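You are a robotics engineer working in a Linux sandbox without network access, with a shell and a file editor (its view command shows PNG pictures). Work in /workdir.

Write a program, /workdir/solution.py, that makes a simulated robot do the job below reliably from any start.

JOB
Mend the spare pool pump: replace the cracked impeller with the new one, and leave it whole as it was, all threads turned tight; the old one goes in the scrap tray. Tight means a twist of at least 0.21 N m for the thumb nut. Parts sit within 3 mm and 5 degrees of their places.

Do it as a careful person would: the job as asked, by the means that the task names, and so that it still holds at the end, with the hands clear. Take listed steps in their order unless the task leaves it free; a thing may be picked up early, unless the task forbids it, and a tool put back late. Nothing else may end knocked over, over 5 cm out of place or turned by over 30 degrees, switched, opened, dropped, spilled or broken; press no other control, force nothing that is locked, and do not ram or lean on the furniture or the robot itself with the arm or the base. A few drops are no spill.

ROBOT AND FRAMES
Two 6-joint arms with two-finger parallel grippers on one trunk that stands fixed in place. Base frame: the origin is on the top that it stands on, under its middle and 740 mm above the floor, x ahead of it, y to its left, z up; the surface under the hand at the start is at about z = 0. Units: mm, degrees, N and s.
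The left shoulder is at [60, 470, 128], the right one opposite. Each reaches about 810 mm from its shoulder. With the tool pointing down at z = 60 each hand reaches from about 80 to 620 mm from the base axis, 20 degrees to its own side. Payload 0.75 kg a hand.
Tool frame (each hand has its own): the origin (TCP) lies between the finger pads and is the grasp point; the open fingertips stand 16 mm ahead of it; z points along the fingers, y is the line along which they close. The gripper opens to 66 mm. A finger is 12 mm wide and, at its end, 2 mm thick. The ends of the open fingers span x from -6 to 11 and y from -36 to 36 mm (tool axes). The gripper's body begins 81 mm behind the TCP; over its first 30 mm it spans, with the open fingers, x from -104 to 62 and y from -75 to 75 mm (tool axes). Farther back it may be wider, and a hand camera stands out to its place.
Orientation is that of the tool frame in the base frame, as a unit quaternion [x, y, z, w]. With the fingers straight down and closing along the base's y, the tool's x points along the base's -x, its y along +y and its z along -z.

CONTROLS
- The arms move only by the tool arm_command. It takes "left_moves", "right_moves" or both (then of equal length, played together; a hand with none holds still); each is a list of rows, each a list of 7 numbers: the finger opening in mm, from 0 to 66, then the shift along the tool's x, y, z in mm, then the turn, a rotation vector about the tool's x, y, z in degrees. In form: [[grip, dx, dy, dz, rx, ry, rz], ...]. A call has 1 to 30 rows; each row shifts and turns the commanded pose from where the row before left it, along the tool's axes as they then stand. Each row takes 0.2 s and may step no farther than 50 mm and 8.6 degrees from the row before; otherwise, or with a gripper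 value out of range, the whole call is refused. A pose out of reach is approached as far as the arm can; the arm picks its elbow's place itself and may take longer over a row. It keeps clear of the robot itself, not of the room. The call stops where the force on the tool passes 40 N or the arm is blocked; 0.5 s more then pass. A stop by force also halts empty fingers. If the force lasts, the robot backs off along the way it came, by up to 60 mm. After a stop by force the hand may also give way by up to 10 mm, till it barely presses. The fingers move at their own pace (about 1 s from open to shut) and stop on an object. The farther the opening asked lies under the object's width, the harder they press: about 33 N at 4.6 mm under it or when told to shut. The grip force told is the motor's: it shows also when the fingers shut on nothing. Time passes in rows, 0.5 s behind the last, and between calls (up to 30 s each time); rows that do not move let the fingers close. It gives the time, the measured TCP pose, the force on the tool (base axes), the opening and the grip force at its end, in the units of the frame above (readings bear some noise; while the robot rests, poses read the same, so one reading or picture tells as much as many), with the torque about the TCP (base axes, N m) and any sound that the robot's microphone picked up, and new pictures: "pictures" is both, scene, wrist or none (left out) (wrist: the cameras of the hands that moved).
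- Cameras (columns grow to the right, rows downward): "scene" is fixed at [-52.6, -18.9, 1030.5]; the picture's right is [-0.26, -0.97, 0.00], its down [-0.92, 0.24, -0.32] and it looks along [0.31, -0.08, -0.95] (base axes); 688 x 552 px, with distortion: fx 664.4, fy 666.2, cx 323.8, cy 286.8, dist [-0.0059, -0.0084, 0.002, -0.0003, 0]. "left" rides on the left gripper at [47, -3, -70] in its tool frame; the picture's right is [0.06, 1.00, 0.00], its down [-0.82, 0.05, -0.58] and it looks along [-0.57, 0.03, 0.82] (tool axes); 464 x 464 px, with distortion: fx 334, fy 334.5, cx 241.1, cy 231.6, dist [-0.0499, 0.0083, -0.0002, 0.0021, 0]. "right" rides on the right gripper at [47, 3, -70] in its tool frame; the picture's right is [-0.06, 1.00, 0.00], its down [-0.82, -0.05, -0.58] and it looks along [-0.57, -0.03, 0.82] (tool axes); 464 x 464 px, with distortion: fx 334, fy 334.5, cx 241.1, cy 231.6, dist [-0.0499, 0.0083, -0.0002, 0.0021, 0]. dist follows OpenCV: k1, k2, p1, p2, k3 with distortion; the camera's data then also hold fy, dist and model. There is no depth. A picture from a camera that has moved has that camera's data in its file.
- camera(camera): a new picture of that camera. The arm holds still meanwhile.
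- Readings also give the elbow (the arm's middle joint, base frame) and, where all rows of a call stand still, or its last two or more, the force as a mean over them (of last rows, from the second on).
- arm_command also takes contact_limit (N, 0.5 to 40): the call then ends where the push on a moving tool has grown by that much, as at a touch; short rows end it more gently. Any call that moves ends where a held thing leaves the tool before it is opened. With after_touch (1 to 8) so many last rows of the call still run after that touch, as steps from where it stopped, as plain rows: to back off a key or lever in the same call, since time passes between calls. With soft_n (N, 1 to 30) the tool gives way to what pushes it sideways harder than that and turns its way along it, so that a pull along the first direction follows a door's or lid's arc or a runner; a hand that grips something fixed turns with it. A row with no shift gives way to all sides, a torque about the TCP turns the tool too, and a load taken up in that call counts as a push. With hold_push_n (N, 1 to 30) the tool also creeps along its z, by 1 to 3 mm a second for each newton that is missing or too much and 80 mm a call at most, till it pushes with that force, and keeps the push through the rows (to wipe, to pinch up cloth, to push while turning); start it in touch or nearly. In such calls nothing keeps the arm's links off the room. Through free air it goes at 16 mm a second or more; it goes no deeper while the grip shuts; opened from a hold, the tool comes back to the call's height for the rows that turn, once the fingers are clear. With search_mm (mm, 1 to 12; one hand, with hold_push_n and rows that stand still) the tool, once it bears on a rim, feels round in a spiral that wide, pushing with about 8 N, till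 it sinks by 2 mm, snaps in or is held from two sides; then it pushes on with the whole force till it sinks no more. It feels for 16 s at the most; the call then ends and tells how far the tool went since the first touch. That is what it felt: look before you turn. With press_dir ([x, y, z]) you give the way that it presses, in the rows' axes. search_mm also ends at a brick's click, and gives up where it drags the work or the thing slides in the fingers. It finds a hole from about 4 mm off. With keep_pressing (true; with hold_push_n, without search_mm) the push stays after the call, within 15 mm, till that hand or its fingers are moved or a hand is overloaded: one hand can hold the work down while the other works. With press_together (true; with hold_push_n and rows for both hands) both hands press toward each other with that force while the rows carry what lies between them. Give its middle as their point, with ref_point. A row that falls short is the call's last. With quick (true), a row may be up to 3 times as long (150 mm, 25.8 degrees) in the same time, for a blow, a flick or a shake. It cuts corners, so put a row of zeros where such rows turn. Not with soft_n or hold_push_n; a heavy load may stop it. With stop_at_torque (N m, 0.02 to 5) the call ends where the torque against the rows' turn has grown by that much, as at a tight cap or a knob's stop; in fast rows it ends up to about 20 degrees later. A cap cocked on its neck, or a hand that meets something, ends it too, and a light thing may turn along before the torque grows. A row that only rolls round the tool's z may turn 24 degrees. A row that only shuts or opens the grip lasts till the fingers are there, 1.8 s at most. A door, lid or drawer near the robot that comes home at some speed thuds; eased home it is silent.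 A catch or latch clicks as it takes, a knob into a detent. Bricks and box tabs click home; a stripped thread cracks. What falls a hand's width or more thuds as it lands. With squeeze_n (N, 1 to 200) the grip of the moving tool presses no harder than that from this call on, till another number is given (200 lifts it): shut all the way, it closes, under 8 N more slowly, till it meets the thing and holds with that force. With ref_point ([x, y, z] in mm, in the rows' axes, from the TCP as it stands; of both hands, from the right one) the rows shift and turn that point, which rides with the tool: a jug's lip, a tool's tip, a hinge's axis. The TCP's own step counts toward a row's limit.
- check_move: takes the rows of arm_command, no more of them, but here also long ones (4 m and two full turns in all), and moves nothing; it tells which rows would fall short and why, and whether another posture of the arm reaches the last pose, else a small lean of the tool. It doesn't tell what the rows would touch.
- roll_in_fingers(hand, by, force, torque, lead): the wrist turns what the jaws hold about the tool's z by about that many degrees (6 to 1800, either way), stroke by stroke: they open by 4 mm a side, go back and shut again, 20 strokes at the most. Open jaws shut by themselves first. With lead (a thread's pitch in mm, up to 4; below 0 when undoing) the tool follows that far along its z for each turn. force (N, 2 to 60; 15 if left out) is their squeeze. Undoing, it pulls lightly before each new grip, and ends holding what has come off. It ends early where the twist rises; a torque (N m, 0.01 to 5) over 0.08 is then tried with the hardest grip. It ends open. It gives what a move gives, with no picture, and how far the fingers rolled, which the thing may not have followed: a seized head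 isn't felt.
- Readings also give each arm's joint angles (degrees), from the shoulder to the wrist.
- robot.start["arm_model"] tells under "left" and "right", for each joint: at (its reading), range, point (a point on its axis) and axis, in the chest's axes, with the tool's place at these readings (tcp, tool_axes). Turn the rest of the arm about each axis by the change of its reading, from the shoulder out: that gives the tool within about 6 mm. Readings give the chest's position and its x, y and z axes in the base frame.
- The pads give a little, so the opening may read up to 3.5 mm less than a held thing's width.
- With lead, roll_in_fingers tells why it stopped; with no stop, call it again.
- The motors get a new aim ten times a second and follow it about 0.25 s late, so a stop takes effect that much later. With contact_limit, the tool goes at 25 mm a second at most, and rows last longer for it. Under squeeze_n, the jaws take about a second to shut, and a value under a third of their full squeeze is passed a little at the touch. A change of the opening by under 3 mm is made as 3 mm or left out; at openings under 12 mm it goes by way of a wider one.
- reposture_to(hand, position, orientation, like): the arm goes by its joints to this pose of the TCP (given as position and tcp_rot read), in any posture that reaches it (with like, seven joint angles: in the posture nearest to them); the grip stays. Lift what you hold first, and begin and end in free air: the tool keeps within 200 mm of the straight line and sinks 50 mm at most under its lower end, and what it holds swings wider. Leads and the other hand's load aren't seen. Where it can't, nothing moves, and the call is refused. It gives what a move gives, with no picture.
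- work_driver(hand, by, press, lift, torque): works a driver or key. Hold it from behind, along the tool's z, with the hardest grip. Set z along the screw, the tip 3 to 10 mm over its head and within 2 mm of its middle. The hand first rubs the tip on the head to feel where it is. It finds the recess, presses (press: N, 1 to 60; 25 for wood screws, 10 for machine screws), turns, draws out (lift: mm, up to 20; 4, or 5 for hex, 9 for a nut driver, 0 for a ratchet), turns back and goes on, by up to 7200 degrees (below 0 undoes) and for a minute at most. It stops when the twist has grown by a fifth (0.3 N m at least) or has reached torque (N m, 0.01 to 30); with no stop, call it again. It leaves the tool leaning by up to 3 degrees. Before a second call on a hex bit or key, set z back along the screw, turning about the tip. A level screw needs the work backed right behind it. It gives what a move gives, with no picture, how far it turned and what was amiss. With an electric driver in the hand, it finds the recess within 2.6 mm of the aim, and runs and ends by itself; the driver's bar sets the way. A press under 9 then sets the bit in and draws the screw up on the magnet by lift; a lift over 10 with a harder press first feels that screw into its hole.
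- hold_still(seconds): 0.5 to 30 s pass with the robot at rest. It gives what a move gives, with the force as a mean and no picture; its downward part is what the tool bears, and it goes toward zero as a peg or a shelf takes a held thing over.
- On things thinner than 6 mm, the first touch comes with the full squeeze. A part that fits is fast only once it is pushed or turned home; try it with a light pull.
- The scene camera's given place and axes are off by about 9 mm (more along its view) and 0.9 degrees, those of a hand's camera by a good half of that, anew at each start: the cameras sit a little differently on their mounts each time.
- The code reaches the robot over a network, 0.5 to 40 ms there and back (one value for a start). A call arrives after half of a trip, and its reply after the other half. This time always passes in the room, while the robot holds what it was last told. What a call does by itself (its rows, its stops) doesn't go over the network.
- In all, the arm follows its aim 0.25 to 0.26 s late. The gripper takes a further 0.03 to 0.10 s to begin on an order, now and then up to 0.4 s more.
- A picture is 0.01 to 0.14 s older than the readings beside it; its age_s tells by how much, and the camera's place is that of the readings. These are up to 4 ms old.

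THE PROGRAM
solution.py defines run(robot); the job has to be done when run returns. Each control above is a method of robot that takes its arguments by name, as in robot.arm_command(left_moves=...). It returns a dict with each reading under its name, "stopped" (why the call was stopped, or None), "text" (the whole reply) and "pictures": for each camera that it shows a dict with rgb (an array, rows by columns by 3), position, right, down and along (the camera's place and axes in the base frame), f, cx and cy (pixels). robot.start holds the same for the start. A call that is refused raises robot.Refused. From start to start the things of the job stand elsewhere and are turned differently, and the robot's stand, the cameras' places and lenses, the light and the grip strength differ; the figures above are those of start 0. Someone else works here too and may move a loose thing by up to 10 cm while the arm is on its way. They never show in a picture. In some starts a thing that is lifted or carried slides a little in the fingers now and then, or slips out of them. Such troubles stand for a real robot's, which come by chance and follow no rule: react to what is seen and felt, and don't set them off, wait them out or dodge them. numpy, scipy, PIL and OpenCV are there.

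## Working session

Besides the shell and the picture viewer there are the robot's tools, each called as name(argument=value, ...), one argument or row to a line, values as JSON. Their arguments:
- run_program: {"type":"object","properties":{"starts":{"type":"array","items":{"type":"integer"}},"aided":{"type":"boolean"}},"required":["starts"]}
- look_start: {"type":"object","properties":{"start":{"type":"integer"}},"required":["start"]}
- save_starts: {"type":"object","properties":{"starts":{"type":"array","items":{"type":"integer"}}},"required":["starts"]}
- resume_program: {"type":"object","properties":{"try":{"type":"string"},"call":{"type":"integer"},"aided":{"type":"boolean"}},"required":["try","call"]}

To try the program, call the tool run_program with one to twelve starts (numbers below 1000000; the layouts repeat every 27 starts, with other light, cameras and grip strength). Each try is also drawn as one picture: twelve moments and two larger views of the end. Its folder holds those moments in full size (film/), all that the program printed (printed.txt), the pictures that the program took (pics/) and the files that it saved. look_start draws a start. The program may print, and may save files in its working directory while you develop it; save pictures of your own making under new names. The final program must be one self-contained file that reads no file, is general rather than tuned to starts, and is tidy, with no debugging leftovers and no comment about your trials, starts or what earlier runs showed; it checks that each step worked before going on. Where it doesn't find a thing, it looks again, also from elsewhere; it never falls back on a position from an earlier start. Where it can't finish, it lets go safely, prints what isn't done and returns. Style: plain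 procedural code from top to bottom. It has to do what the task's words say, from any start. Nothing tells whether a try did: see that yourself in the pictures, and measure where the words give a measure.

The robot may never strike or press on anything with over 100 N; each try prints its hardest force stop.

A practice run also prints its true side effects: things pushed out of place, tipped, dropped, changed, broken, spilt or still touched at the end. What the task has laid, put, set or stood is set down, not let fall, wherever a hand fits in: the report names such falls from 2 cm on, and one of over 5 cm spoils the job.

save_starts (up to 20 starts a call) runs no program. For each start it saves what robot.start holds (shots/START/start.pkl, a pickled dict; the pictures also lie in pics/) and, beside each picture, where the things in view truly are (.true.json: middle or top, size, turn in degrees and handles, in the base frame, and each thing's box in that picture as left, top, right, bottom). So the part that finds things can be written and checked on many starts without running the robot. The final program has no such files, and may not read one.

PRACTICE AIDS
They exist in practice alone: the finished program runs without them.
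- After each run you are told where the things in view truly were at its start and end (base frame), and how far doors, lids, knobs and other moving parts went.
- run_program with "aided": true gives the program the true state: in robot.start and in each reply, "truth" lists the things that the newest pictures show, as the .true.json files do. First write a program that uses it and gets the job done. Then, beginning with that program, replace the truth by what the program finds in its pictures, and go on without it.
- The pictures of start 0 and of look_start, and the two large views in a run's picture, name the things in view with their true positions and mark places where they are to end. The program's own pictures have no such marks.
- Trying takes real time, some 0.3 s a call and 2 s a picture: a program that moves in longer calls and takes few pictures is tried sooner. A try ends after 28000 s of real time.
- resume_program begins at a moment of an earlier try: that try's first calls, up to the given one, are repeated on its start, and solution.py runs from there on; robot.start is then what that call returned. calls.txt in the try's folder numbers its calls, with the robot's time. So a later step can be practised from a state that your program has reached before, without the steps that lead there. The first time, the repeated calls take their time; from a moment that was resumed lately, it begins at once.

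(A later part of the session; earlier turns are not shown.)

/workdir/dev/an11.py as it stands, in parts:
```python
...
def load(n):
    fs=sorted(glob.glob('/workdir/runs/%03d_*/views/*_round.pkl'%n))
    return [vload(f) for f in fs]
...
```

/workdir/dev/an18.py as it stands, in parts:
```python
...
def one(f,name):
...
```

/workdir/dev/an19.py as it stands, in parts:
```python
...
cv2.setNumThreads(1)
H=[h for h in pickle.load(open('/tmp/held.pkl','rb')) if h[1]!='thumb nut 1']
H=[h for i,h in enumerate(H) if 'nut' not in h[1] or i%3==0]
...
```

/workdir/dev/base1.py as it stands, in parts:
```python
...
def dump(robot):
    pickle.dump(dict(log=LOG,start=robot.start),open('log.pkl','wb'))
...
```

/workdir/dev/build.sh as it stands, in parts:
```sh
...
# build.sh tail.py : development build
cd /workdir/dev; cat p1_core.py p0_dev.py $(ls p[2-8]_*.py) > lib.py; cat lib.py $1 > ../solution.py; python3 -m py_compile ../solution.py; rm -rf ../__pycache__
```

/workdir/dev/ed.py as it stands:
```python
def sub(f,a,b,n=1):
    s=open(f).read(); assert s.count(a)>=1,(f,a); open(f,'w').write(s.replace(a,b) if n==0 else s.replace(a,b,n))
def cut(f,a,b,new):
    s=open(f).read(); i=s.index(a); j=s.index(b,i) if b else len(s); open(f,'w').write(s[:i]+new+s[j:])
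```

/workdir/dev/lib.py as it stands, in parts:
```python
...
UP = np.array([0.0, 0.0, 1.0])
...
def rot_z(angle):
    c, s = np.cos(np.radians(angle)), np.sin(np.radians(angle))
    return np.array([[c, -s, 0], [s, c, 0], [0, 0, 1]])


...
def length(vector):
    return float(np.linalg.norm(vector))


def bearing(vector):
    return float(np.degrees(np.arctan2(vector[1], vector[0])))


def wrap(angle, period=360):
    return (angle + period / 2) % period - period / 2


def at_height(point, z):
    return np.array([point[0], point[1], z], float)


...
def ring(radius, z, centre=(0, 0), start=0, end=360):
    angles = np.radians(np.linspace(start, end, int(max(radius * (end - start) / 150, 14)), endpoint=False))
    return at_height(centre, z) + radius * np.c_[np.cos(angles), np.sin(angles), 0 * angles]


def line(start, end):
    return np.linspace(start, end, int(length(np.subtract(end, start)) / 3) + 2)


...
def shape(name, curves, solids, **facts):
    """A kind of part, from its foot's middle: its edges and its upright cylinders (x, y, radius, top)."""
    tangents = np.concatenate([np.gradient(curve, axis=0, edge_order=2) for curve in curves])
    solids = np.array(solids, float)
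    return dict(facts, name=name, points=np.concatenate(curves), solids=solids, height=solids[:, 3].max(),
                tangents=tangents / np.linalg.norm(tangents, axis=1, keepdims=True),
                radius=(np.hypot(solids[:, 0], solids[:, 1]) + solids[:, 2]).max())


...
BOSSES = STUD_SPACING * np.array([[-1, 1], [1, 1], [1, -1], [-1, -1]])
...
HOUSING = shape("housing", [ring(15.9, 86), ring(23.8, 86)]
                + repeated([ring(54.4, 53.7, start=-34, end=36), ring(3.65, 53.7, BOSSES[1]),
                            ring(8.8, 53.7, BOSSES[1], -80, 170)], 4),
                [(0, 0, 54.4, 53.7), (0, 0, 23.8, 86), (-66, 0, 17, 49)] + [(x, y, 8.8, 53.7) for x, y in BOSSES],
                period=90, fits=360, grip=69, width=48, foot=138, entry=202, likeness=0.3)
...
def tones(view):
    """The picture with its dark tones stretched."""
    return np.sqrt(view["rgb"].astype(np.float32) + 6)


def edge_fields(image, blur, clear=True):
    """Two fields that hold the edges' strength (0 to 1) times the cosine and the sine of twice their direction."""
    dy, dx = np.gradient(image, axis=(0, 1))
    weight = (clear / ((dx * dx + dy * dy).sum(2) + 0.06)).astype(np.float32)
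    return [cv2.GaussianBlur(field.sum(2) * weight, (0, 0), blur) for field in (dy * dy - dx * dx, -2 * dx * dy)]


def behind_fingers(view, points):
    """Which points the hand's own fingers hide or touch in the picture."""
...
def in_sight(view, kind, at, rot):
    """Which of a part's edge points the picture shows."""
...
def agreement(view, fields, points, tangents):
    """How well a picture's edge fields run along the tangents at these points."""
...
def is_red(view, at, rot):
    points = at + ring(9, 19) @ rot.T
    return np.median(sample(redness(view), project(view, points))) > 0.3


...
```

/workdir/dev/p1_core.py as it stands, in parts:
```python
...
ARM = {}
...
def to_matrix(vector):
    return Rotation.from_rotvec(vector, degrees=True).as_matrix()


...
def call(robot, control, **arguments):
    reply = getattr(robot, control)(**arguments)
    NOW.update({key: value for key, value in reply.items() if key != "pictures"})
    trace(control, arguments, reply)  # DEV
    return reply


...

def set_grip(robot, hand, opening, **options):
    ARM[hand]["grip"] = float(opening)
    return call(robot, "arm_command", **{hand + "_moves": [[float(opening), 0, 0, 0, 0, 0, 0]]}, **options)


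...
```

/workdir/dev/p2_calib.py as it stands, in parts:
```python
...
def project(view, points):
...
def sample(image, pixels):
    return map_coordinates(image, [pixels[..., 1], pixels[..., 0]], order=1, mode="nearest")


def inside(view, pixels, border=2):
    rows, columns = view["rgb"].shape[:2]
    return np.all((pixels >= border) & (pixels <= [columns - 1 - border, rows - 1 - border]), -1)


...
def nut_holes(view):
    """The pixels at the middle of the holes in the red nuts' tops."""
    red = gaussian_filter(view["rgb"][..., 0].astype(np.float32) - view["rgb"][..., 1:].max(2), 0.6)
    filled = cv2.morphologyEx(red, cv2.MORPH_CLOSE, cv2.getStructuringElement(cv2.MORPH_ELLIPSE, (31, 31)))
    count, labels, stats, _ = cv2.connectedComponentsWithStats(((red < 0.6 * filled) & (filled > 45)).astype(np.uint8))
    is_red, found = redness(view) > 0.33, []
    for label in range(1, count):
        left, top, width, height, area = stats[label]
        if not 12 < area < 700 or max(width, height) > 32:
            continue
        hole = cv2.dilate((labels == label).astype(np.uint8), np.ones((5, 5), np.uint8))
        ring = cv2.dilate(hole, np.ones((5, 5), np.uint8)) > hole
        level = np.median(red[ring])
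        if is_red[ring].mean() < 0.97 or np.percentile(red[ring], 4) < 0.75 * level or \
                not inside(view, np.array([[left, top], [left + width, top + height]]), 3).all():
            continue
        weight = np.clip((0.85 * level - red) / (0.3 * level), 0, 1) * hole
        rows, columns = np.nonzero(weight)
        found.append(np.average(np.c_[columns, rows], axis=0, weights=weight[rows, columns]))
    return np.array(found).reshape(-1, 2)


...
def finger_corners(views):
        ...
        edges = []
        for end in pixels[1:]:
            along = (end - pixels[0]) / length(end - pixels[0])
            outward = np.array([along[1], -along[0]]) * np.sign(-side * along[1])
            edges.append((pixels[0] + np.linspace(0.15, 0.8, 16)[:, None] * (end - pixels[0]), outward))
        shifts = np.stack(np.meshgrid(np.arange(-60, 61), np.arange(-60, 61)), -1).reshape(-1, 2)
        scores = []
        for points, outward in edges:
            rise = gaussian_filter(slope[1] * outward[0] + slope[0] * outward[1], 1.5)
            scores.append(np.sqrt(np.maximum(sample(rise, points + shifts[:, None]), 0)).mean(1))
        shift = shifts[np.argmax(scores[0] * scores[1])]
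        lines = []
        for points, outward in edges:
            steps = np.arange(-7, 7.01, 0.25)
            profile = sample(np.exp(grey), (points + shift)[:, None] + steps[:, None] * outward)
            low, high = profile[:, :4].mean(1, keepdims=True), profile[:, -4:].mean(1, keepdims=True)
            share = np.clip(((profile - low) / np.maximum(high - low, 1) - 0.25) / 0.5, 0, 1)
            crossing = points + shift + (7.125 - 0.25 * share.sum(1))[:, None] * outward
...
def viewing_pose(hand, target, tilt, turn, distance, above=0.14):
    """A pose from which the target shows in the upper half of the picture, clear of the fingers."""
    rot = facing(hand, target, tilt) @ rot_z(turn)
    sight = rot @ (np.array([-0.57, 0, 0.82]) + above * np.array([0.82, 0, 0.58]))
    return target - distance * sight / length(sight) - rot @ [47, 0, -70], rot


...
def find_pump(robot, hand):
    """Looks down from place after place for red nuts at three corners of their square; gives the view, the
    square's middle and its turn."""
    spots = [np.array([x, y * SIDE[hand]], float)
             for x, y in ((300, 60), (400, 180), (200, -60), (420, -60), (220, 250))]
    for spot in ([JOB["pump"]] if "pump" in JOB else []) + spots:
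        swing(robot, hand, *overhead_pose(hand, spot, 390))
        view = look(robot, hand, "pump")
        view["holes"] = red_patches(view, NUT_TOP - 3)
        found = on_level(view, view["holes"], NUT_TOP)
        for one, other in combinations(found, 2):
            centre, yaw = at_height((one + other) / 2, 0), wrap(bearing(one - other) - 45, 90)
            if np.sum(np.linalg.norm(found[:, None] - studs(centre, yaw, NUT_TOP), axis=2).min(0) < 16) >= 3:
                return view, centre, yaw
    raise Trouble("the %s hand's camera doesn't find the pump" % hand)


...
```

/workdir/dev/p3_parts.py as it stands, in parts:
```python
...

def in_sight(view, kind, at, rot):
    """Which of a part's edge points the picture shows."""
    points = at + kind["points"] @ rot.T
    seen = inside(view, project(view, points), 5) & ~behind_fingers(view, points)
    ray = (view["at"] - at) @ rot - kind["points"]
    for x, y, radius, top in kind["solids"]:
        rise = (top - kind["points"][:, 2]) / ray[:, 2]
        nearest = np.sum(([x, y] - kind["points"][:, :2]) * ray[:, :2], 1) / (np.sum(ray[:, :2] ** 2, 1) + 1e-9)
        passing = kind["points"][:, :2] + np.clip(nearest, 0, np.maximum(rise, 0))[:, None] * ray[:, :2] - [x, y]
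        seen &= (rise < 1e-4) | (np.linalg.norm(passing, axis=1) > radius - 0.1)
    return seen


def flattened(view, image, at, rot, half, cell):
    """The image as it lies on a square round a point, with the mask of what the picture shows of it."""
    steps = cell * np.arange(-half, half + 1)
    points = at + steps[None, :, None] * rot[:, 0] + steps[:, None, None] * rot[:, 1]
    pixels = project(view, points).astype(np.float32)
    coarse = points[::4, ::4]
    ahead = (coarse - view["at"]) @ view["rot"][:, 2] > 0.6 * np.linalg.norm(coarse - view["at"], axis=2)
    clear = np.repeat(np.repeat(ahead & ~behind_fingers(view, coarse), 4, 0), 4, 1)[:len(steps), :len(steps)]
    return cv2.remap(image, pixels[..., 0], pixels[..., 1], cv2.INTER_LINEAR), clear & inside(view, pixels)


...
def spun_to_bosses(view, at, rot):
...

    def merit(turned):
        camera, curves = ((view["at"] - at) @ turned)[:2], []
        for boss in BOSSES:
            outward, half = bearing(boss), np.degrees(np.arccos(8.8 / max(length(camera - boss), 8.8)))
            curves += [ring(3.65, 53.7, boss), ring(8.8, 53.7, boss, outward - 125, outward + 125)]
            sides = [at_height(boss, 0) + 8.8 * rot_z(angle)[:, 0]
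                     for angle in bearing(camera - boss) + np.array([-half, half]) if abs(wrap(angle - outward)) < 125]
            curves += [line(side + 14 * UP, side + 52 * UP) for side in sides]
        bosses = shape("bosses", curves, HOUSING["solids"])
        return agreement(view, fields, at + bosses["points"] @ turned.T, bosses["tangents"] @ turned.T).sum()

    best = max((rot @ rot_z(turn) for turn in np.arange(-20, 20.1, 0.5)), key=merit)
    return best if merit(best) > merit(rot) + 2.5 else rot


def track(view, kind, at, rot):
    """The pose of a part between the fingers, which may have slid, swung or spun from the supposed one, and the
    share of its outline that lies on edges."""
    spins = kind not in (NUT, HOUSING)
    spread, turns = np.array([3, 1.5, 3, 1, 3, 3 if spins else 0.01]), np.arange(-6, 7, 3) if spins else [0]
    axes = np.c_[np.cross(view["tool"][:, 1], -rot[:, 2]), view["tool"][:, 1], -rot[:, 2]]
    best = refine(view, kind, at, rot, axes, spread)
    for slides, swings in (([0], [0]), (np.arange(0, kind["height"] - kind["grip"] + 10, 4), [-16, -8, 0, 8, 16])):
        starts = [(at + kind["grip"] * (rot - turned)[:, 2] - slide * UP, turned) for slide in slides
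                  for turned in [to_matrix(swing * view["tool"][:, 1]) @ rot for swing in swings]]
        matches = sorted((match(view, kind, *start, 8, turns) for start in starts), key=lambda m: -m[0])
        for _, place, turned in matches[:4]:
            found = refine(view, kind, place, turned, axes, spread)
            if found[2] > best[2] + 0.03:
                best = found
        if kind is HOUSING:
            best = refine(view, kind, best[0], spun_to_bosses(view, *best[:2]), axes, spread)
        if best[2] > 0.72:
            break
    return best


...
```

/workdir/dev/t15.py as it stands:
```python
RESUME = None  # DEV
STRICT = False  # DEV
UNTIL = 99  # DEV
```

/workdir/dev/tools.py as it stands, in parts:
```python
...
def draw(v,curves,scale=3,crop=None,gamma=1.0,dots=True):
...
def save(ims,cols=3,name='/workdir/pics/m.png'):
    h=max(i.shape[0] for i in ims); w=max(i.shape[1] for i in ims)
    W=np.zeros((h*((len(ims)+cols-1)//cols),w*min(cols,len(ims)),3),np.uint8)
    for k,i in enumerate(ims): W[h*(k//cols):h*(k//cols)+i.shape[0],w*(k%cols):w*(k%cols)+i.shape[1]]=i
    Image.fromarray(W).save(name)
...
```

```bash
cd /workdir/dev; cat > an20.py <<'EOF'
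from an18 import *
ims=[]
for n in sys.argv[1:]:
    a,b=n.split('/'); f='/workdir/runs/%s/views/%s_held.pkl'%(a,b)
    v,J,kind,at0,rot0,at,rot,q,dt,t,slid=one(f,'housing')
    print(n,'q %.2f slid %.1f dt %.1f'%(q,slid,dt),at,'yaw %.1f (was %.1f)'%(bearing(rot[:,0]),bearing(rot0[:,0])),'tilt %.1f'%np.degrees(np.arccos(rot[2,2])),t and (t['centre'],t['foot_top_z'],'%.1f'%wrap(t['yaw']+90+J['yaw']-bearing(rot[:,0]),90),t['tilt']),'hold tilt',np.degrees(np.arcsin(J['PARTS']['housing']['hold'][1][0,2])))
    ims.append(draw(v,[at0+kind['points']@rot0.T,at+kind['points']@rot.T],scale=1,gamma=0.6))
save(ims)
EOF
python3 an20.py 026_start22/0288 026_start22/0290 026_start23/0606 027_start22/0513 027_start22/0545 050_start14/0278
```

```text
026_start22/0288 q 0.93 slid 1.2 dt 0.2 [346.67 -36.27 206.99] yaw -72.1 (was -84.1) tilt 0.4 ([335.0, -35.0, 250.0], [206.0, 293.0], '-17.9', 0) hold tilt -14.999999999999998
026_start22/0290 q 0.83 slid 0.5 dt 0.2 [160.56  20.07  38.74] yaw -41.9 (was -47.3) tilt 0.5 ([149.0, 16.0, 83.0], [39.0, 126.0], '-17.2', 0) hold tilt -15.079185691900797
026_start23/0606 q 0.90 slid 0.8 dt 0.2 [439.57 230.58  40.3 ] yaw 50.1 (was 39.6) tilt 1.5 ([429.0, 216.0, 84.0], [40.0, 128.0], '-10.7', 1) hold tilt -14.36772675458447
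027_start22/0513 q 0.85 slid 1.3 dt 0.2 [346.89 -36.14 210.61] yaw -17.4 (was -0.4) tilt 0.5 ([337.0, -35.0, 254.0], [209.0, 298.0], '15.1', 1) hold tilt -15.05915025582333
027_start22/0545 q 0.79 slid 0.3 dt 0.2 [344.72 -37.78 205.21] yaw -17.4 (was -0.4) tilt 0.8 ([334.0, -36.0, 248.0], [204.0, 292.0], '15.0', 1) hold tilt -14.989652598711956
050_start14/0278 q 0.47 slid 27.2 dt 1.1 [245.61 122.74 168.68] yaw -1.9 (was -0.7) tilt 19.7 ([223.0, 120.0, 194.0], [124.0, 265.0], '-1.7', 26) hold tilt 0.0
```

View /workdir/pics/m.png

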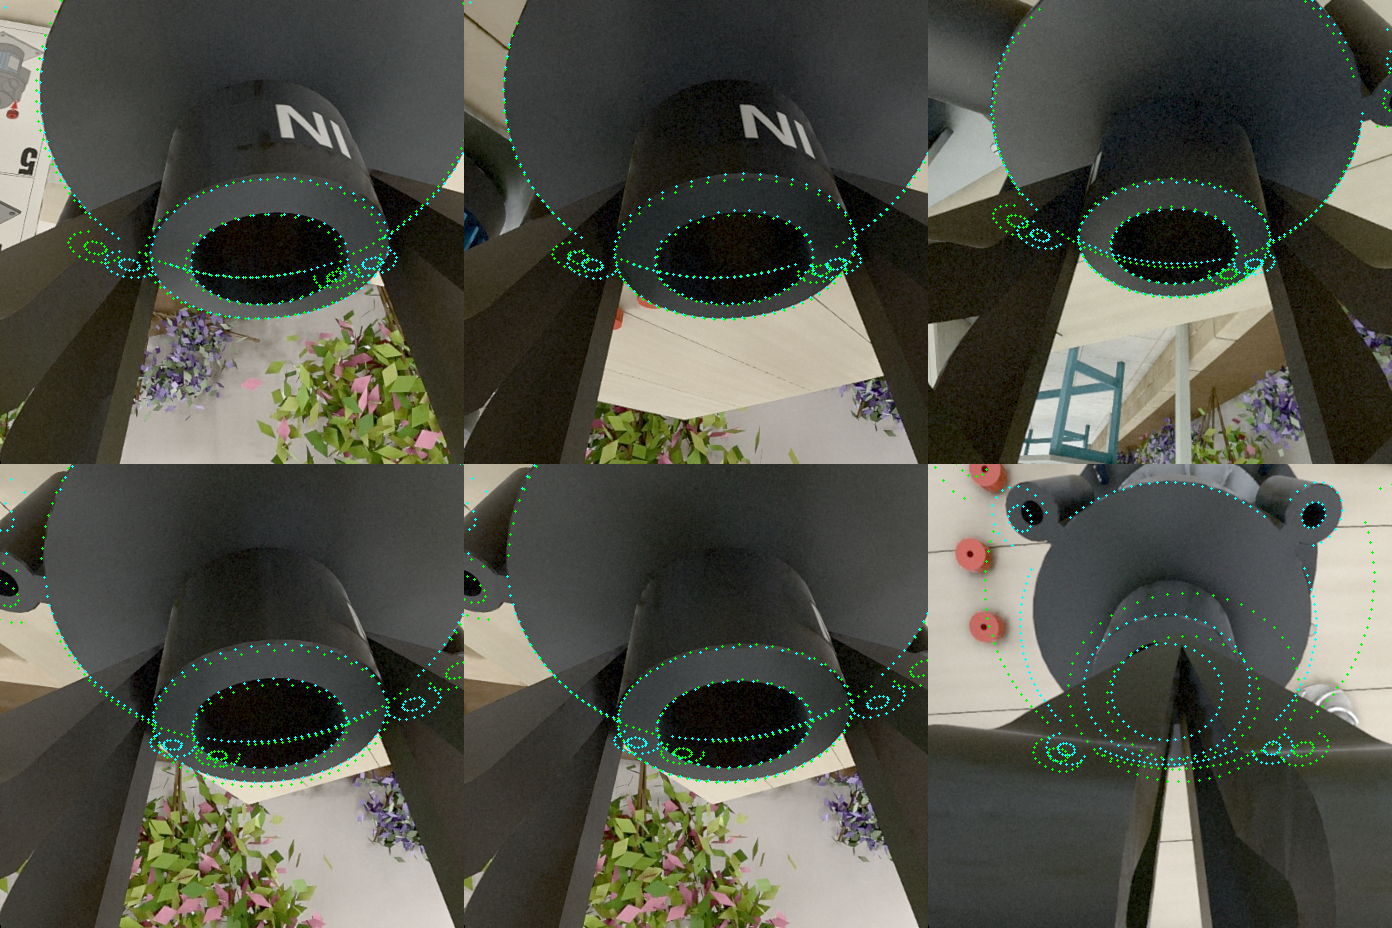

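```bash
cd /workdir/dev; cat > an21.py <<'EOF'
from an18 import *
H=[h for h in pickle.load(open('/tmp/held.pkl','rb')) if h[1]=='housing']
orig=lib.spun_to_bosses
def curve(view, at, rot, turns):
    fields = edge_fields(cv2.GaussianBlur(tones(view), (0, 0), 1.0), 2.0)
    out=[]
    for turn in turns:
        turned=rot@rot_z(turn)
        camera, curves = ((view["at"] - at) @ turned)[:2], []
        for boss in BOSSES:
            outward, half = bearing(boss), np.degrees(np.arccos(8.8 / max(length(camera - boss), 8.8)))
            curves += [ring(3.65, 53.7, boss), ring(8.8, 53.7, boss, outward - 125, outward + 125)]
            sides = [at_height(boss, 0) + 8.8 * rot_z(angle)[:, 0]
                     for angle in bearing(camera - boss) + np.array([-half, half]) if abs(wrap(angle - outward)) < 125]
            curves += [line(side + 14 * UP, side + 52 * UP) for side in sides]
        b = shape("bosses", curves, HOUSING["solids"])
        a=agreement(view, fields, at + b["points"] @ turned.T, b["tangents"] @ turned.T)
        out.append([a.sum(), a[in_sight(view,b,at,turned)].sum(), a[in_sight(dict(view,opening=1000),b,at,turned)].sum(), a[~behind_fingers(view,at + b["points"] @ turned.T)].sum()])
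    return np.array(out)
D=[]; turns=np.arange(-20,20.1,0.5)
lib.spun_to_bosses=lambda v,a,r:r
for h in H:
    v,J,kind,at0,rot0,at,rot,q,dt,t,slid=one(h[0],'housing')
    if t is None or t['tilt']>6 or q<0.6: continue
    D.append((h[0],wrap(t['yaw']+90+J['yaw']-bearing(rot[:,0]),90),curve(v,at,rot,turns)))
pickle.dump(D,open('/tmp/D21.pkl','wb'))
for m,name in enumerate(('none','both','solids','fingers')):
  for thr in (1.5,2.5,4):
    E=np.array([(e,e-(turns[c[:,m].argmax()] if c[:,m].max()>c[40,m]+thr else 0)) for f,e,c in D])
    print(name,thr,len(E),'before>2:',np.sum(np.abs(E[:,0])>2),'after>2:',np.sum(np.abs(E[:,1])>2),'worse',np.sum(np.abs(E[:,1])>np.abs(E[:,0])+1),'max',np.abs(E[:,1]).max())
for f,e,c in D:
    s=[(turns[c[:,m].argmax()],c[:,m].max()-c[40,m],c[:,m].max()) for m in range(4)]
    if abs(e)>2 or any(abs(a-e)>2 and b>1.5 for a,b,_ in s): print('%-34s e %5.1f'%(f[14:].replace('/views','').replace('_held.pkl',''),e),' | '.join('%5.1f +%4.1f %4.1f'%x for x in s))
EOF
python3 an21.py
```

```text
none 1.5 161 before>2: 14 after>2: 5 worse 5 max 17.933670185294858
none 2.5 161 before>2: 14 after>2: 5 worse 5 max 17.933670185294858
none 4 161 before>2: 14 after>2: 5 worse 5 max 17.933670185294858
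both 1.5 161 before>2: 14 after>2: 2 worse 0 max 11.706749834001954
both 2.5 161 before>2: 14 after>2: 2 worse 0 max 11.706749834001954
both 4 161 before>2: 14 after>2: 2 worse 0 max 11.706749834001954
solids 1.5 161 before>2: 14 after>2: 0 worse 0 max 0.9663303767359324
solids 2.5 161 before>2: 14 after>2: 0 worse 0 max 0.9663303767359324
solids 4 161 before>2: 14 after>2: 1 worse 0 max 11.706749834001954
fingers 1.5 161 before>2: 14 after>2: 2 worse 2 max 19.888790349499942
fingers 2.5 161 before>2: 14 after>2: 1 worse 1 max 19.76066322088137
fingers 4 161 before>2: 14 after>2: 0 worse 0 max 1.933670185294858
026_start2/0478                    e  -4.6  -4.5 +43.3 52.3 |  -4.5 +38.7 42.7 |  -4.5 +41.8 48.9 |  -4.5 +40.1 46.1
026_start22/0288                   e  -5.9  12.0 +14.3 11.9 | -16.0 + 1.4  1.4 |  -5.5 + 5.9  5.5 |  -4.0 + 6.7  5.0
026_start22/0290                   e -11.7   5.5 + 8.1 10.6 |  18.5 + 0.8  0.8 | -12.0 + 3.8  5.6 | -10.5 + 4.5  3.9
026_start23/0278                   e -14.4 -14.0 +53.7 56.0 | -14.0 +34.7 33.5 | -14.0 +52.4 51.9 | -14.0 +36.0 37.6
026_start23/0280                   e -12.3 -12.5 +51.3 46.1 | -12.5 +35.6 33.0 | -12.0 +50.8 46.2 | -12.5 +36.2 32.9
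026_start23/0448                   e  -4.9  -5.0 +15.7 16.9 |  -5.0 + 6.2  7.7 |  -5.5 +13.7 14.1 |  -5.0 + 8.1 10.7
026_start23/0606                   e  -0.2  10.5 + 4.7 10.4 |  -1.0 + 0.8  3.2 |  -0.5 + 1.3  6.0 | -11.5 + 1.5  4.7
027_start22/0513                   e  -1.9 -17.0 + 7.6 19.1 |  -1.5 + 6.0 12.9 |  -1.5 + 7.1 13.8 |  -1.0 + 6.1 17.7
027_start22/0545                   e  -2.0 -17.0 + 6.9 18.5 |  -1.0 + 4.7 12.0 |  -1.0 + 4.9 12.2 |  -1.0 + 6.6 18.2
027_start4/0579                    e   0.1   0.0 + 0.0  8.4 |   1.5 + 0.1  0.9 |  -0.5 + 0.5  5.7 |  20.0 + 2.2  4.8
027_start4/0581                    e   0.2   0.0 + 0.0  7.0 |   0.0 + 0.0  0.8 |   0.0 + 0.0  4.9 |  20.0 + 3.0  5.2
028_start10/0484                   e  -4.8  -4.5 +57.0 59.3 |  -5.0 +30.5 34.0 |  -5.0 +54.2 58.7 |  -5.0 +30.6 31.8
028_start10/0517                   e  -5.9  -6.0 +61.4 59.5 |  -6.0 +32.0 32.3 |  -6.0 +57.3 58.5 |  -6.0 +33.7 31.0
028_start10/0541                   e  -6.4  -6.0 +60.8 56.3 |  -6.0 +34.2 32.4 |  -6.0 +58.4 56.2 |  -6.0 +35.1 31.0
064_start123456/0482               e  -3.7  -3.0 +15.9 22.0 |  -2.5 + 4.6  5.5 |  -3.0 +14.5 15.9 |  -3.0 + 4.2  9.9
064_start123456/0514               e  -4.1  -4.0 +17.2 23.8 |  -4.0 + 5.4  6.1 |  -4.5 +13.6 16.0 |  -4.0 + 7.6 12.5
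064_start123456/0540               e  -4.1  -4.5 +15.3 21.0 |  -4.5 + 6.5  6.6 |  -4.5 +14.3 16.7 |  -4.0 + 6.1  9.5
064_start123456/0549               e  -6.2  -6.0 +62.9 63.2 |  -6.0 +58.3 63.2 |  -6.0 +58.4 63.2 |  -6.0 +62.9 63.2
064_start123456/0560               e  -5.8  -6.0 +60.9 60.7 |  -6.0 +57.8 61.7 |  -6.0 +57.7 61.7 |  -6.0 +61.0 60.7
```

```bash
cd /workdir/dev; python3 - <<'EOF'
from ed import *
f='p3_parts.py'
cut(f,'def in_sight(','def flattened(','''def exposed(view, kind, at, rot):
    """Which of a part's edge points its own body doesn't hide from the camera."""
    ray, seen = (view["at"] - at) @ rot - kind["points"], True
    for x, y, radius, top in kind["solids"]:
        below = (top - kind["points"][:, 2]) / ray[:, 2]
        nearest = np.sum(([x, y] - kind["points"][:, :2]) * ray[:, :2], 1) / (np.sum(ray[:, :2] ** 2, 1) + 1e-9)
        passing = kind["points"][:, :2] + np.clip(nearest, 0, np.maximum(below, 0))[:, None] * ray[:, :2] - [x, y]
        seen &= (below < 1e-4) | (np.linalg.norm(passing, axis=1) > radius - 0.1)
    return seen


def in_sight(view, kind, at, rot):
    """Which of a part's edge points the picture shows."""
    points = at + kind["points"] @ rot.T
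    return inside(view, project(view, points), 5) & ~behind_fingers(view, points) & exposed(view, kind, at, rot)


''')
sub(f,'''    def merit(turned):
        camera, curves''','''    def merit(turn):
        turned = rot @ rot_z(turn)
        camera, curves''')
sub(f,'''        return agreement(view, fields, at + bosses["points"] @ turned.T, bosses["tangents"] @ turned.T).sum()

    best = max((rot @ rot_z(turn) for turn in np.arange(-20, 20.1, 0.5)), key=merit)
    return best if merit(best) > merit(rot) + 2.5 else rot
''','''        shares = agreement(view, fields, at + bosses["points"] @ turned.T, bosses["tangents"] @ turned.T)
        return shares[exposed(view, bosses, at, turned)].sum() - 0.1 * abs(turn) - 2 * (turn != 0)

    return rot @ rot_z(max(np.arange(-40, 41) / 2, key=merit))
''')
sub(f,'''for turned in [to_matrix(swing * view["tool"][:, 1]) @ rot for swing in swings]]''','''for turned in [to_matrix(angle * view["tool"][:, 1]) @ rot for angle in swings]]''')
f='p2_calib.py'
sub(f,'''    is_red, found = redness''','''    reddish, found = redness''')
sub(f,'''        ring = cv2.dilate(hole, np.ones((5, 5), np.uint8)) > hole
        level = np.median(red[ring])
        if is_red[ring].mean() < 0.97 or np.percentile(red[ring], 4)''','''        rim = cv2.dilate(hole, np.ones((5, 5), np.uint8)) > hole
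        level = np.median(red[rim])
        if reddish[rim].mean() < 0.97 or np.percentile(red[rim], 4)''')
sub(f,'''            rise = gaussian_filter(slope''','''            across = gaussian_filter(slope''')
sub(f,'''sample(rise, points''','''sample(across, points''')
sub(f,'''    sight = rot @ (np''','''    ray = rot @ (np''')
sub(f,'''distance * sight / length(sight)''','''distance * ray / length(ray)''')
sub(f,'''for one, other in combinations(found, 2):
            centre, yaw = at_height((one + other) / 2, 0), wrap(bearing(one - other) - 45, 90)''','''for one, across in combinations(found, 2):
            centre, yaw = at_height((one + across) / 2, 0), wrap(bearing(one - across) - 45, 90)''')
f='p1_core.py'
sub(f,'''def set_grip(robot, hand, opening, **options):
    ARM[hand]["grip"] = float(opening)
    return call(robot, "arm_command", **{hand + "_moves": [[float(opening), 0''','''def set_grip(robot, hand, width, **options):
    ARM[hand]["grip"] = float(width)
    return call(robot, "arm_command", **{hand + "_moves": [[float(width), 0''')
EOF
./build.sh t15.py; OMP_NUM_THREADS=1 OPENBLAS_NUM_THREADS=1 python3 an19.py; cat t18.py
```

```text
0 set()
nut 129 q [0.84 0.86 0.93] slid [1.06 3.25 4.78] dz [-1.7  -0.55  0.33  1.43  2.93] yerr [0. 0. 0. 0. 0.]
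impeller 196 q [0.77 0.78 0.83] slid [0.75 2.04 2.59] dz [-4.22 -2.12 -0.75  0.33  1.84] yerr [0. 0. 0. 0. 0.]
diffuser 145 q [0.7  0.81 0.88] slid [ 0.58  2.26 20.68] dz [-1.66 -0.43  0.25  1.17  8.44] yerr [0. 0. 0. 0. 0.]
housing 172 q [0.75 0.8  0.88] slid [ 0.64  2.31 27.17] dz [-10.79  -0.95   0.28   1.69  14.66] yerr [-26.73  -0.76   0.03   0.62   6.89]
028_start14/0277_held.pkl diffuser [ 0.54 20.68  8.44  0.   13.59  0.    1.06 -1.72]
028_start3/0431_held.pkl diffuser [ 0.89  5.78  0.36  0.    0.29  1.    1.07 -5.56]
049_start23/0327_held.pkl housing [  0.79   2.08 -10.79   6.89  49.02  49.     0.24  -0.77]
050_start14/0278_held.pkl housing [ 0.47 27.17 14.66 -1.66 19.7  26.    1.29 -1.25]
051_start14/0279_held.pkl housing [  0.9    0.76  10.48 -26.73  57.77  57.     0.23   0.99]
052_start15/0323_held.pkl housing [  0.85   0.83   9.69 -20.88  51.25  51.     0.25   0.05]
053_start9/0355_held.pkl housing [ 0.8   3.36  3.52 -6.32 49.57 50.    0.25 -0.63]
059_start9/0356_held.pkl housing [  0.88   1.54  -6.63 -24.99  51.93  52.     0.26  -1.08]
059_start9/0359_held.pkl housing [ 0.83  7.89  4.68 -1.81 18.13 17.    1.45 -4.42]
061_start17/0490_held.pkl housing [  0.84   2.46   9.24 -22.81  49.99  50.     0.25  -1.15]
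064_start123456/0549_held.pkl housing [ 0.87 24.51 -0.08 -0.23  0.32  0.    1.23 -6.  ]
064_start123456/0560_held.pkl housing [ 0.87 23.46  0.2   0.23  1.19  1.    1.23 -5.99]
STRICT = False
plain_run = run
def dev_resume(robot):
    folder, step, name, offset = DROP
    restore(folder, "s%d" % step); NOW.update(robot.start)
    hand = nearer_hand(JOB["pump"]); part = PARTS[name]; kind = part["kind"]
    if name == "new impeller": part["seat"] = PARTS["old impeller"]["seat"]
    fetch(robot, hand, name, True) if step > 11 else pick(robot, hand, name)
    at, rot = turned_to(hand, *part["seat"], part["hold"], period=kind["fits"])
    point, tool = tool_for(at + np.r_[offset, 0], rot, part["hold"])
    travel(robot, hand, *raised(hand, point, tool, clear_height(kind)), clear_height(kind))
    set_grip(robot, hand, 66)
    del ARM[hand]["held"]; part.update(at=at_height(held_pose(hand, name)[0], 0), where="lost", fell=True)
    look(robot, hand, "dropped")
    note("DROPPED", dev_truth(name, at))
    return step
```

run_program(
  starts=[123456,1001,40007,99991,72],
  aided=true,
)

```text
start 123456: the program ran to its end; ended at 1679 s after 912 calls; force stops 0; side effects: none; picture: runs/065_start123456/film.png
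truly, at the start (base frame, mm): new impeller middle [213.0, -21.0, 16.0], turned 158.0 degrees; pump housing middle [370.0, 71.0, 181.0], turned -90.0 degrees; thumb nut middle [338.0, 116.0, 202.0], turned -90.0 degrees; thumb nut middle [429.0, 116.0, 202.0], turned -90.0 degrees; thumb nut middle [338.0, 25.0, 202.0], turned -90.0 degrees; thumb nut middle [429.0, 25.0, 202.0], turned -90.0 degrees; spare scrap top [363.0, -279.0, 4.0], turned -90.0 degrees; scrap tray middle [363.0, -279.0, 15.0], turned -90.0 degrees; leaflet middle [583.0, -225.0, 133.0], turned -88.0 degrees
truly, at the end (base frame, mm): pump housing middle [370.0, 71.0, 181.0], turned -91.0 degrees; thumb nut middle [338.0, 116.0, 202.0], turned -2.0 degrees; thumb nut middle [429.0, 116.0, 202.0], turned 13.0 degrees; thumb nut middle [338.0, 25.0, 202.0], turned -9.0 degrees; thumb nut middle [429.0, 25.0, 202.0], turned -85.0 degrees; cracked impeller middle [362.0, -284.0, 20.0], turned -147.0 degrees; spare scrap top [363.0, -279.0, 4.0], turned -90.0 degrees; scrap tray middle [363.0, -279.0, 15.0], turned -90.0 degrees; leaflet middle [583.0, -225.0, 133.0], turned -88.0 degrees
The first nut is tight, at about 0.39 N m.
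The third nut is tight, at about 0.39 N m.
The second nut is tight, at about 0.41 N m.
The fourth nut is tight, at about 0.41 N m.
The pump is mended.

start 1001: the program ran to its end; ended at 1785 s after 991 calls; force stops 0; side effects: none; picture: runs/065_start1001/film.png
truly, at the start (base frame, mm): new impeller middle [264.0, -77.0, 16.0], turned -75.0 degrees; pump housing middle [370.0, 71.0, 181.0], turned -90.0 degrees; thumb nut middle [338.0, 116.0, 202.0], turned -90.0 degrees; thumb nut middle [429.0, 116.0, 202.0], turned -90.0 degrees; thumb nut middle [338.0, 25.0, 202.0], turned -90.0 degrees; thumb nut middle [429.0, 25.0, 202.0], turned -90.0 degrees; spare scrap top [363.0, -279.0, 4.0], turned -90.0 degrees; scrap tray middle [363.0, -279.0, 15.0], turned -90.0 degrees
truly, at the end (base frame, mm): pump housing middle [370.0, 72.0, 181.0], turned -90.0 degrees; thumb nut middle [338.0, 116.0, 202.0], turned -43.0 degrees; thumb nut middle [429.0, 116.0, 202.0], turned -1.0 degrees; thumb nut middle [338.0, 25.0, 202.0], turned 25.0 degrees; thumb nut middle [429.0, 25.0, 202.0], turned -136.0 degrees; cracked impeller middle [363.0, -282.0, 20.0], turned -122.0 degrees; spare scrap top [363.0, -279.0, 4.0], turned -90.0 degrees; scrap tray middle [363.0, -279.0, 15.0], turned -90.0 degrees
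Mishap: the old impeller isn't where it was.
The first nut is tight, at about 0.47 N m.
The third nut is tight, at about 0.38 N m.
The second nut is tight, at about 0.42 N m.
The fourth nut is tight, at about 0.38 N m.
The pump is mended.

start 40007: the program ran to its end; ended at 1697 s after 1022 calls; force stops 0; side effects: none; picture: runs/065_start40007/film.png
truly, at the start (base frame, mm): new impeller middle [234.0, -92.0, 16.0], turned -32.0 degrees; pump diffuser middle [348.0, 35.0, 161.0], turned -90.0 degrees; pump housing middle [334.0, 35.0, 181.0], turned -90.0 degrees; thumb nut middle [303.0, 81.0, 202.0], turned -90.0 degrees; thumb nut middle [394.0, 81.0, 202.0], turned -90.0 degrees; thumb nut middle [303.0, -10.0, 202.0], turned -90.0 degrees; thumb nut middle [394.0, -10.0, 202.0], turned -90.0 degrees; cracked impeller middle [348.0, 35.0, 158.0], turned -90.0 degrees; spare scrap top [328.0, -315.0, 4.0], turned -90.0 degrees; scrap tray middle [328.0, -315.0, 15.0], turned -90.0 degrees; leaflet middle [600.0, -273.0, 133.0], turned -92.0 degrees
truly, at the end (base frame, mm): new impeller middle [348.0, 35.0, 158.0], turned 30.0 degrees; pump diffuser middle [348.0, 36.0, 161.0], turned -90.0 degrees; pump housing middle [335.0, 36.0, 181.0], turned -90.0 degrees; thumb nut middle [303.0, 81.0, 202.0], turned 12.0 degrees; thumb nut middle [394.0, 81.0, 202.0], turned 2.0 degrees; thumb nut middle [303.0, -10.0, 202.0], turned 31.0 degrees; thumb nut middle [394.0, -10.0, 202.0], turned 9.0 degrees; cracked impeller middle [326.0, -314.0, 20.0], turned 176.0 degrees; spare scrap top [328.0, -315.0, 4.0], turned -90.0 degrees; scrap tray middle [328.0, -315.0, 15.0], turned -90.0 degrees; leaflet middle [600.0, -273.0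, 133.0], turned -92.0 degrees
The first nut is tight, at about 0.41 N m.
The third nut is tight, at about 0.44 N m.
The second nut is tight, at about 0.40 N m.
The fourth nut is tight, at about 0.39 N m.
The pump is mended.

start 99991: the program ran to its end; ended at 1621 s after 913 calls; force stops 0; side effects: none; picture: runs/065_start99991/film.png
truly, at the start (base frame, mm): new impeller middle [203.0, 47.0, 16.0], turned 132.0 degrees; pump diffuser middle [348.0, 106.0, 161.0], turned -90.0 degrees; pump housing middle [334.0, 106.0, 181.0], turned -90.0 degrees; thumb nut middle [303.0, 152.0, 202.0], turned -90.0 degrees; thumb nut middle [394.0, 152.0, 202.0], turned -90.0 degrees; thumb nut middle [303.0, 61.0, 202.0], turned -90.0 degrees; thumb nut middle [394.0, 61.0, 202.0], turned -90.0 degrees; spare scrap top [328.0, -244.0, 4.0], turned -90.0 degrees; scrap tray middle [328.0, -244.0, 15.0], turned -90.0 degrees
truly, at the end (base frame, mm): pump diffuser middle [348.0, 106.0, 161.0], turned -90.0 degrees; pump housing middle [334.0, 106.0, 181.0], turned -91.0 degrees; thumb nut middle [303.0, 152.0, 202.0], turned -73.0 degrees; thumb nut middle [394.0, 152.0, 202.0], turned -27.0 degrees; thumb nut middle [303.0, 61.0, 202.0], turned -34.0 degrees; thumb nut middle [394.0, 61.0, 202.0], turned 17.0 degrees; cracked impeller middle [331.0, -247.0, 20.0], turned -154.0 degrees; spare scrap top [328.0, -244.0, 4.0], turned -90.0 degrees; scrap tray middle [328.0, -244.0, 15.0], turned -90.0 degrees
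Mishap: the housing isn't where it was.
The first nut is tight, at about 0.44 N m.
The third nut is tight, at about 0.48 N m.
The second nut is tight, at about 0.47 N m.
The fourth nut is tight, at about 0.42 N m.
The pump is mended.

start 72: the program ran to its end; ended at 1604 s after 963 calls; force stops 0; side effects: none; picture: runs/065_start72/film.png
truly, at the start (base frame, mm): new impeller middle [252.0, -17.0, 16.0], turned -40.0 degrees; pump diffuser middle [348.0, 106.0, 161.0], turned -90.0 degrees; pump housing middle [334.0, 106.0, 181.0], turned -90.0 degrees; thumb nut middle [303.0, 152.0, 202.0], turned -90.0 degrees; thumb nut middle [394.0, 152.0, 202.0], turned -90.0 degrees; thumb nut middle [303.0, 61.0, 202.0], turned -90.0 degrees; thumb nut middle [394.0, 61.0, 202.0], turned -90.0 degrees; cracked impeller middle [348.0, 106.0, 158.0], turned -90.0 degrees; spare scrap top [328.0, -244.0, 4.0], turned -90.0 degrees; scrap tray middle [328.0, -244.0, 15.0], turned -90.0 degrees
truly, at the end (base frame, mm): new impeller middle [348.0, 106.0, 158.0], turned 89.0 degrees; pump diffuser middle [348.0, 106.0, 161.0], turned -91.0 degrees; pump housing middle [334.0, 107.0, 181.0], turned -90.0 degrees; thumb nut middle [303.0, 152.0, 202.0], turned 3.0 degrees; thumb nut middle [394.0, 152.0, 202.0], turned -17.0 degrees; thumb nut middle [303.0, 61.0, 202.0], turned 4.0 degrees; thumb nut middle [394.0, 61.0, 202.0], turned 9.0 degrees; cracked impeller middle [326.0, -245.0, 20.0], turned 170.0 degrees; spare scrap top [328.0, -244.0, 4.0], turned -90.0 degrees; scrap tray middle [328.0, -244.0, 15.0], turned -90.0 degrees
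The first nut is tight, at about 0.46 N m.
The third nut is tight, at about 0.42 N m.
The second nut is tight, at about 0.43 N m.
The fourth nut is tight, at about 0.44 N m.
The pump is mended.
```

```bash
cd /workdir/runs; for d in 065_*/; do echo "== $d"; grep -h "FITTED\|TROUBLE\|STOPPED\|TEXT" $d/notes.txt | cut -c1-170; grep -h "probe" $d/notes.txt | grep -v nut | cut -c1-150;  grep -h "hold housing" $d/notes.txt | cut -c1-230; done
```

```text
== 065_start1001/
[384 821s] TROUBLE scrap old impeller the old impeller isn't where it was
[462 949s] FITTED new impeller True [-0.62  0.33  0.31] -0.44 [-0.08  0.17]
[491 985s] FITTED diffuser True [-0.    1.19  0.11] -0.46 [0.19 0.08]
[532 1032s] FITTED housing True [ 0.09  0.47 -0.33] 0.09 [ 0.43 -0.09]
[456 943s] probe new impeller 0 foot 143.18 [-0.64 -0.25  5.67] TRUE [383.0, 70.0] z[142.0, 173.0] yaw -30.0 tilt 0
[487 981s] probe diffuser 0 foot 138.61 [ 0.65 -1.06  5.74] TRUE [384.0, 70.0] z[138.0, 184.0] yaw -90.0 tilt 0
[528 1028s] probe housing 0 foot 138.67 [-0.06 -0.9   5.49] TRUE [369.0, 71.0] z[138.0, 225.0] yaw -90.0 tilt 0
[297 704s] hold housing q 0.85 [ 1.73 -0.2   6.99] d [-1.58 -0.2  -0.06] [0.13 0.17 0.48] at [378.94  68.87 209.66] -0.47 TRUE [370.0, 70.0] z[209.0, 296.0] yaw -90.0 tilt 0
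[299 708s] hold housing q 0.88 [1.88 0.02 6.89] d [ 0.25  0.05 -0.13] [ 0.13  0.08 -0.03] at [126.45 171.83  36.85] -27.12 TRUE [118.0, 179.0] z[36.0, 122.0] yaw -117.0 tilt 0
[500 998s] hold housing q 0.91 [ 3.27 -0.11  7.44] d [ 0.02 -0.02  0.37] [-0.07  0.22  0.02] at [133.43 174.74  12.96] -26.88 TRUE [125.0, 183.0] z[12.0, 98.0] yaw -116.0 tilt 0
[502 1003s] hold housing q 0.89 [ 2.95 -0.37  7.21] d [-0.65 -0.29 -0.13] [ 0.02 -0.29 -0.01] at [379.86  71.69 216.51] -0.04 TRUE [370.0, 73.0] z[215.0, 303.0] yaw -90.0 tilt 1
== 065_start123456/
[436 888s] FITTED new impeller True [ 0.1  -0.31  0.33] -0.38 [-0.11  0.1 ]
[465 923s] FITTED diffuser True [-0.36  0.77  0.31] -0.40 [ 0.03 -0.09]
[502 966s] FITTED housing True [ 0.42  0.25 -0.03] -0.52 [ 0.2  -0.25]
[429 880s] probe new impeller 0 foot 142.02 [ 0.07 -0.42  4.65] TRUE [384.0, 70.0] z[142.0, 173.0] yaw -150.0 tilt 0
[461 919s] probe diffuser 0 foot 138.70 [-0.09 -1.02  7.86] TRUE [383.0, 72.0] z[138.0, 186.0] yaw -90.0 tilt 1
[498 962s] probe housing 0 foot 138.05 [-0.44 -0.1   5.83] TRUE [369.0, 71.0] z[138.0, 224.0] yaw -91.0 tilt 0
[293 693s] hold housing q 0.92 [3.64 0.06 6.06] d [-0.99 -0.13 -0.65] [ 0.15 -0.97 -0.04] at [377.33  66.54 208.79] -0.79 TRUE [369.0, 72.0] z[208.0, 296.0] yaw -91.0 tilt 1
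[295 698s] hold housing q 0.92 [ 3.61 -0.11  5.6 ] d [-0.09 -0.03 -0.45] [-0.12 -0.05  0.03] at [158.22 222.22  37.92] -17.13 TRUE [150.0, 228.0] z[37.0, 123.0] yaw -107.0 tilt 0
[473 936s] hold housing q 0.87 [4.08 0.   6.91] d [ 1.03  0.34 -0.21] [-0.27  0.39  0.07] at [159.49 225.01  12.7 ] -17.42 TRUE [151.0, 230.0] z[12.0, 99.0] yaw -107.0 tilt 0
[475 940s] hold housing q 0.87 [3.97 0.02 6.99] d [-0.1   0.15  0.07] [-0.1   0.01  0.03] at [379.13  69.31 220.51] 0.28 TRUE [371.0, 74.0] z[219.0, 308.0] yaw -90.0 tilt 1
== 065_start40007/
[451 900s] FITTED new impeller True [-0.23 -0.59  0.97] -0.20 [-0.51  1.67]
[483 938s] FITTED diffuser True [-0.01  0.44  0.27] -0.50 [ 0.22 -0.  ]
[528 987s] FITTED housing True [-0.48  1.34 -0.29] -0.22 [ 0.34 -0.13]
[445 894s] probe new impeller 0 foot 142.15 [-0.64 -0.24  6.13] TRUE [348.0, 35.0] z[142.0, 174.0] yaw 30.0 tilt 0
[479 934s] probe diffuser 0 foot 138.84 [-0.33 -1.01  3.7 ] TRUE [348.0, 35.0] z[138.0, 186.0] yaw -90.0 tilt 1
[524 983s] probe housing 0 foot 138.78 [0.42 0.65 6.87] TRUE [335.0, 35.0] z[138.0, 224.0] yaw -90.0 tilt 0
[298 699s] hold housing q 0.90 [3.37 0.1  6.57] d [-0.79  0.11 -0.2 ] [-0.01 -0.58  0.  ] at [356.22  39.08 207.1 ] 0.55 TRUE [333.0, 36.0] z[207.0, 293.0] yaw -90.0 tilt 0
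[300 704s] hold housing q 0.83 [3.55 0.24 6.3 ] d [-0.67  0.18  0.02] [-0.03 -0.75  0.01] at [209.02 191.54  37.11] -6.53 TRUE [187.0, 192.0] z[35.0, 122.0] yaw -97.0 tilt 0
[496 954s] hold housing q 0.86 [4.27 0.32 8.95] d [1.39 0.15 1.72] [ 0.13  0.55 -0.05] at [209.65 191.27   8.42] -5.85 TRUE [189.0, 192.0] z[7.0, 94.0] yaw -97.0 tilt 0
[498 959s] hold housing q 0.79 [ 4.37 -0.07  8.65] d [-0.67 -0.01 -0.02] [-0.3  -0.68  0.11] at [357.31  38.26 218.17] 0.50 TRUE [333.0, 36.0] z[217.0, 304.0] yaw -90.0 tilt 1
== 065_start72/
[436 834s] FITTED new impeller True [-0.08 -0.08  1.08] -0.91 [-0.32 -0.94]
[467 872s] FITTED diffuser True [-0.26  0.38  0.25] -0.74 [-0.01 -0.21]
[509 919s] FITTED housing True [-0.41  0.36 -0.34] -0.37 [ 0.09 -0.45]
[429 826s] probe new impeller 0 foot 142.22 [0.16 0.03 4.93] TRUE [349.0, 106.0] z[142.0, 173.0] yaw 90.0 tilt 0
[463 868s] probe diffuser 0 foot 138.33 [-0.03  0.9   4.47] TRUE [348.0, 107.0] z[138.0, 185.0] yaw -90.0 tilt 0
[505 915s] probe housing 0 foot 138.50 [-0.84 -0.93  3.77] TRUE [334.0, 106.0] z[138.0, 225.0] yaw -90.0 tilt 0
[274 617s] hold housing q 0.84 [1.3  0.08 8.3 ] d [-2.87  0.27  1.3 ] [-0.16 -0.55  0.  ] at [349.38 105.72 206.5 ] 0.07 TRUE [335.0, 107.0] z[206.0, 292.0] yaw -90.0 tilt 0
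[276 621s] hold housing q 0.88 [ 1.24 -0.26  8.36] d [-0.1  -0.38  0.06] [ 0.03 -0.04  0.  ] at [158.05 198.5   37.59] -18.31 TRUE [145.0, 203.0] z[37.0, 124.0] yaw -108.0 tilt 1
[477 885s] hold housing q 0.83 [ 3.13 -0.23  7.27] d [-0.18  0.24  0.26] [-0.39  0.16  0.  ] at [161.17 207.    11.72] -18.19 TRUE [148.0, 211.0] z[11.0, 98.0] yaw -108.0 tilt 0
[479 890s] hold housing q 0.88 [ 2.78 -0.07  7.38] d [-0.55  0.03  0.11] [ 0.12 -0.17 -0.  ] at [347.46 105.84 218.17] 0.54 TRUE [334.0, 107.0] z[217.0, 305.0] yaw -89.0 tilt 0
== 065_start99991/
[434 864s] FITTED new impeller True [0.02 0.27 0.95] -0.37 [ 0.32 -0.37]
[464 901s] FITTED diffuser True [ 0.41 -0.06 -0.23] -0.14 [ 0.17 -0.01]
[466 906s] TROUBLE put_in housing the housing isn't where it was
[511 965s] FITTED housing True [-0.51 -0.12 -0.  ] -0.61 [ 0.35 -0.06]
[427 856s] probe new impeller 0 foot 142.61 [-0.18  0.82  4.82] TRUE [348.0, 106.0] z[142.0, 173.0] yaw -150.0 tilt 0
[460 897s] probe diffuser 0 foot 138.20 [ 0.5  -0.03  4.  ] TRUE [347.0, 106.0] z[138.0, 184.0] yaw -90.0 tilt 0
[507 961s] probe housing 0 foot 138.68 [0.34 0.76 7.03] TRUE [334.0, 106.0] z[138.0, 224.0] yaw -91.0 tilt 0
[281 653s] hold housing q 0.84 [2.55 0.28 6.82] d [-1.41  0.44 -0.18] [-0.14 -0.38  0.  ] at [338.21 103.86 208.9 ] -0.44 TRUE [333.0, 107.0] z[208.0, 295.0] yaw -90.0 tilt 0
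[283 658s] hold housing q 0.87 [2.75 0.15 6.96] d [ 0.14 -0.34  0.13] [ 0.18 -0.05  0.  ] at [177.67 260.34  39.38] -32.88 TRUE [174.0, 270.0] z[39.0, 126.0] yaw -123.0 tilt 0
[479 931s] hold housing q 0.83 [4.27 0.38 8.23] d [1.45 0.19 1.23] [0.15 0.57 0.  ] at [125.24 286.62   9.8 ] -31.99 TRUE [121.0, 295.0] z[9.0, 96.0] yaw -122.0 tilt 0
[481 936s] hold housing q 0.89 [ 4.16 -0.18  8.29] d [-0.02 -0.44  0.06] [-0.1   0.08  0.  ] at [342.   104.05 213.73] -0.23 TRUE [336.0, 107.0] z[213.0, 299.0] yaw -90.0 tilt 0
```

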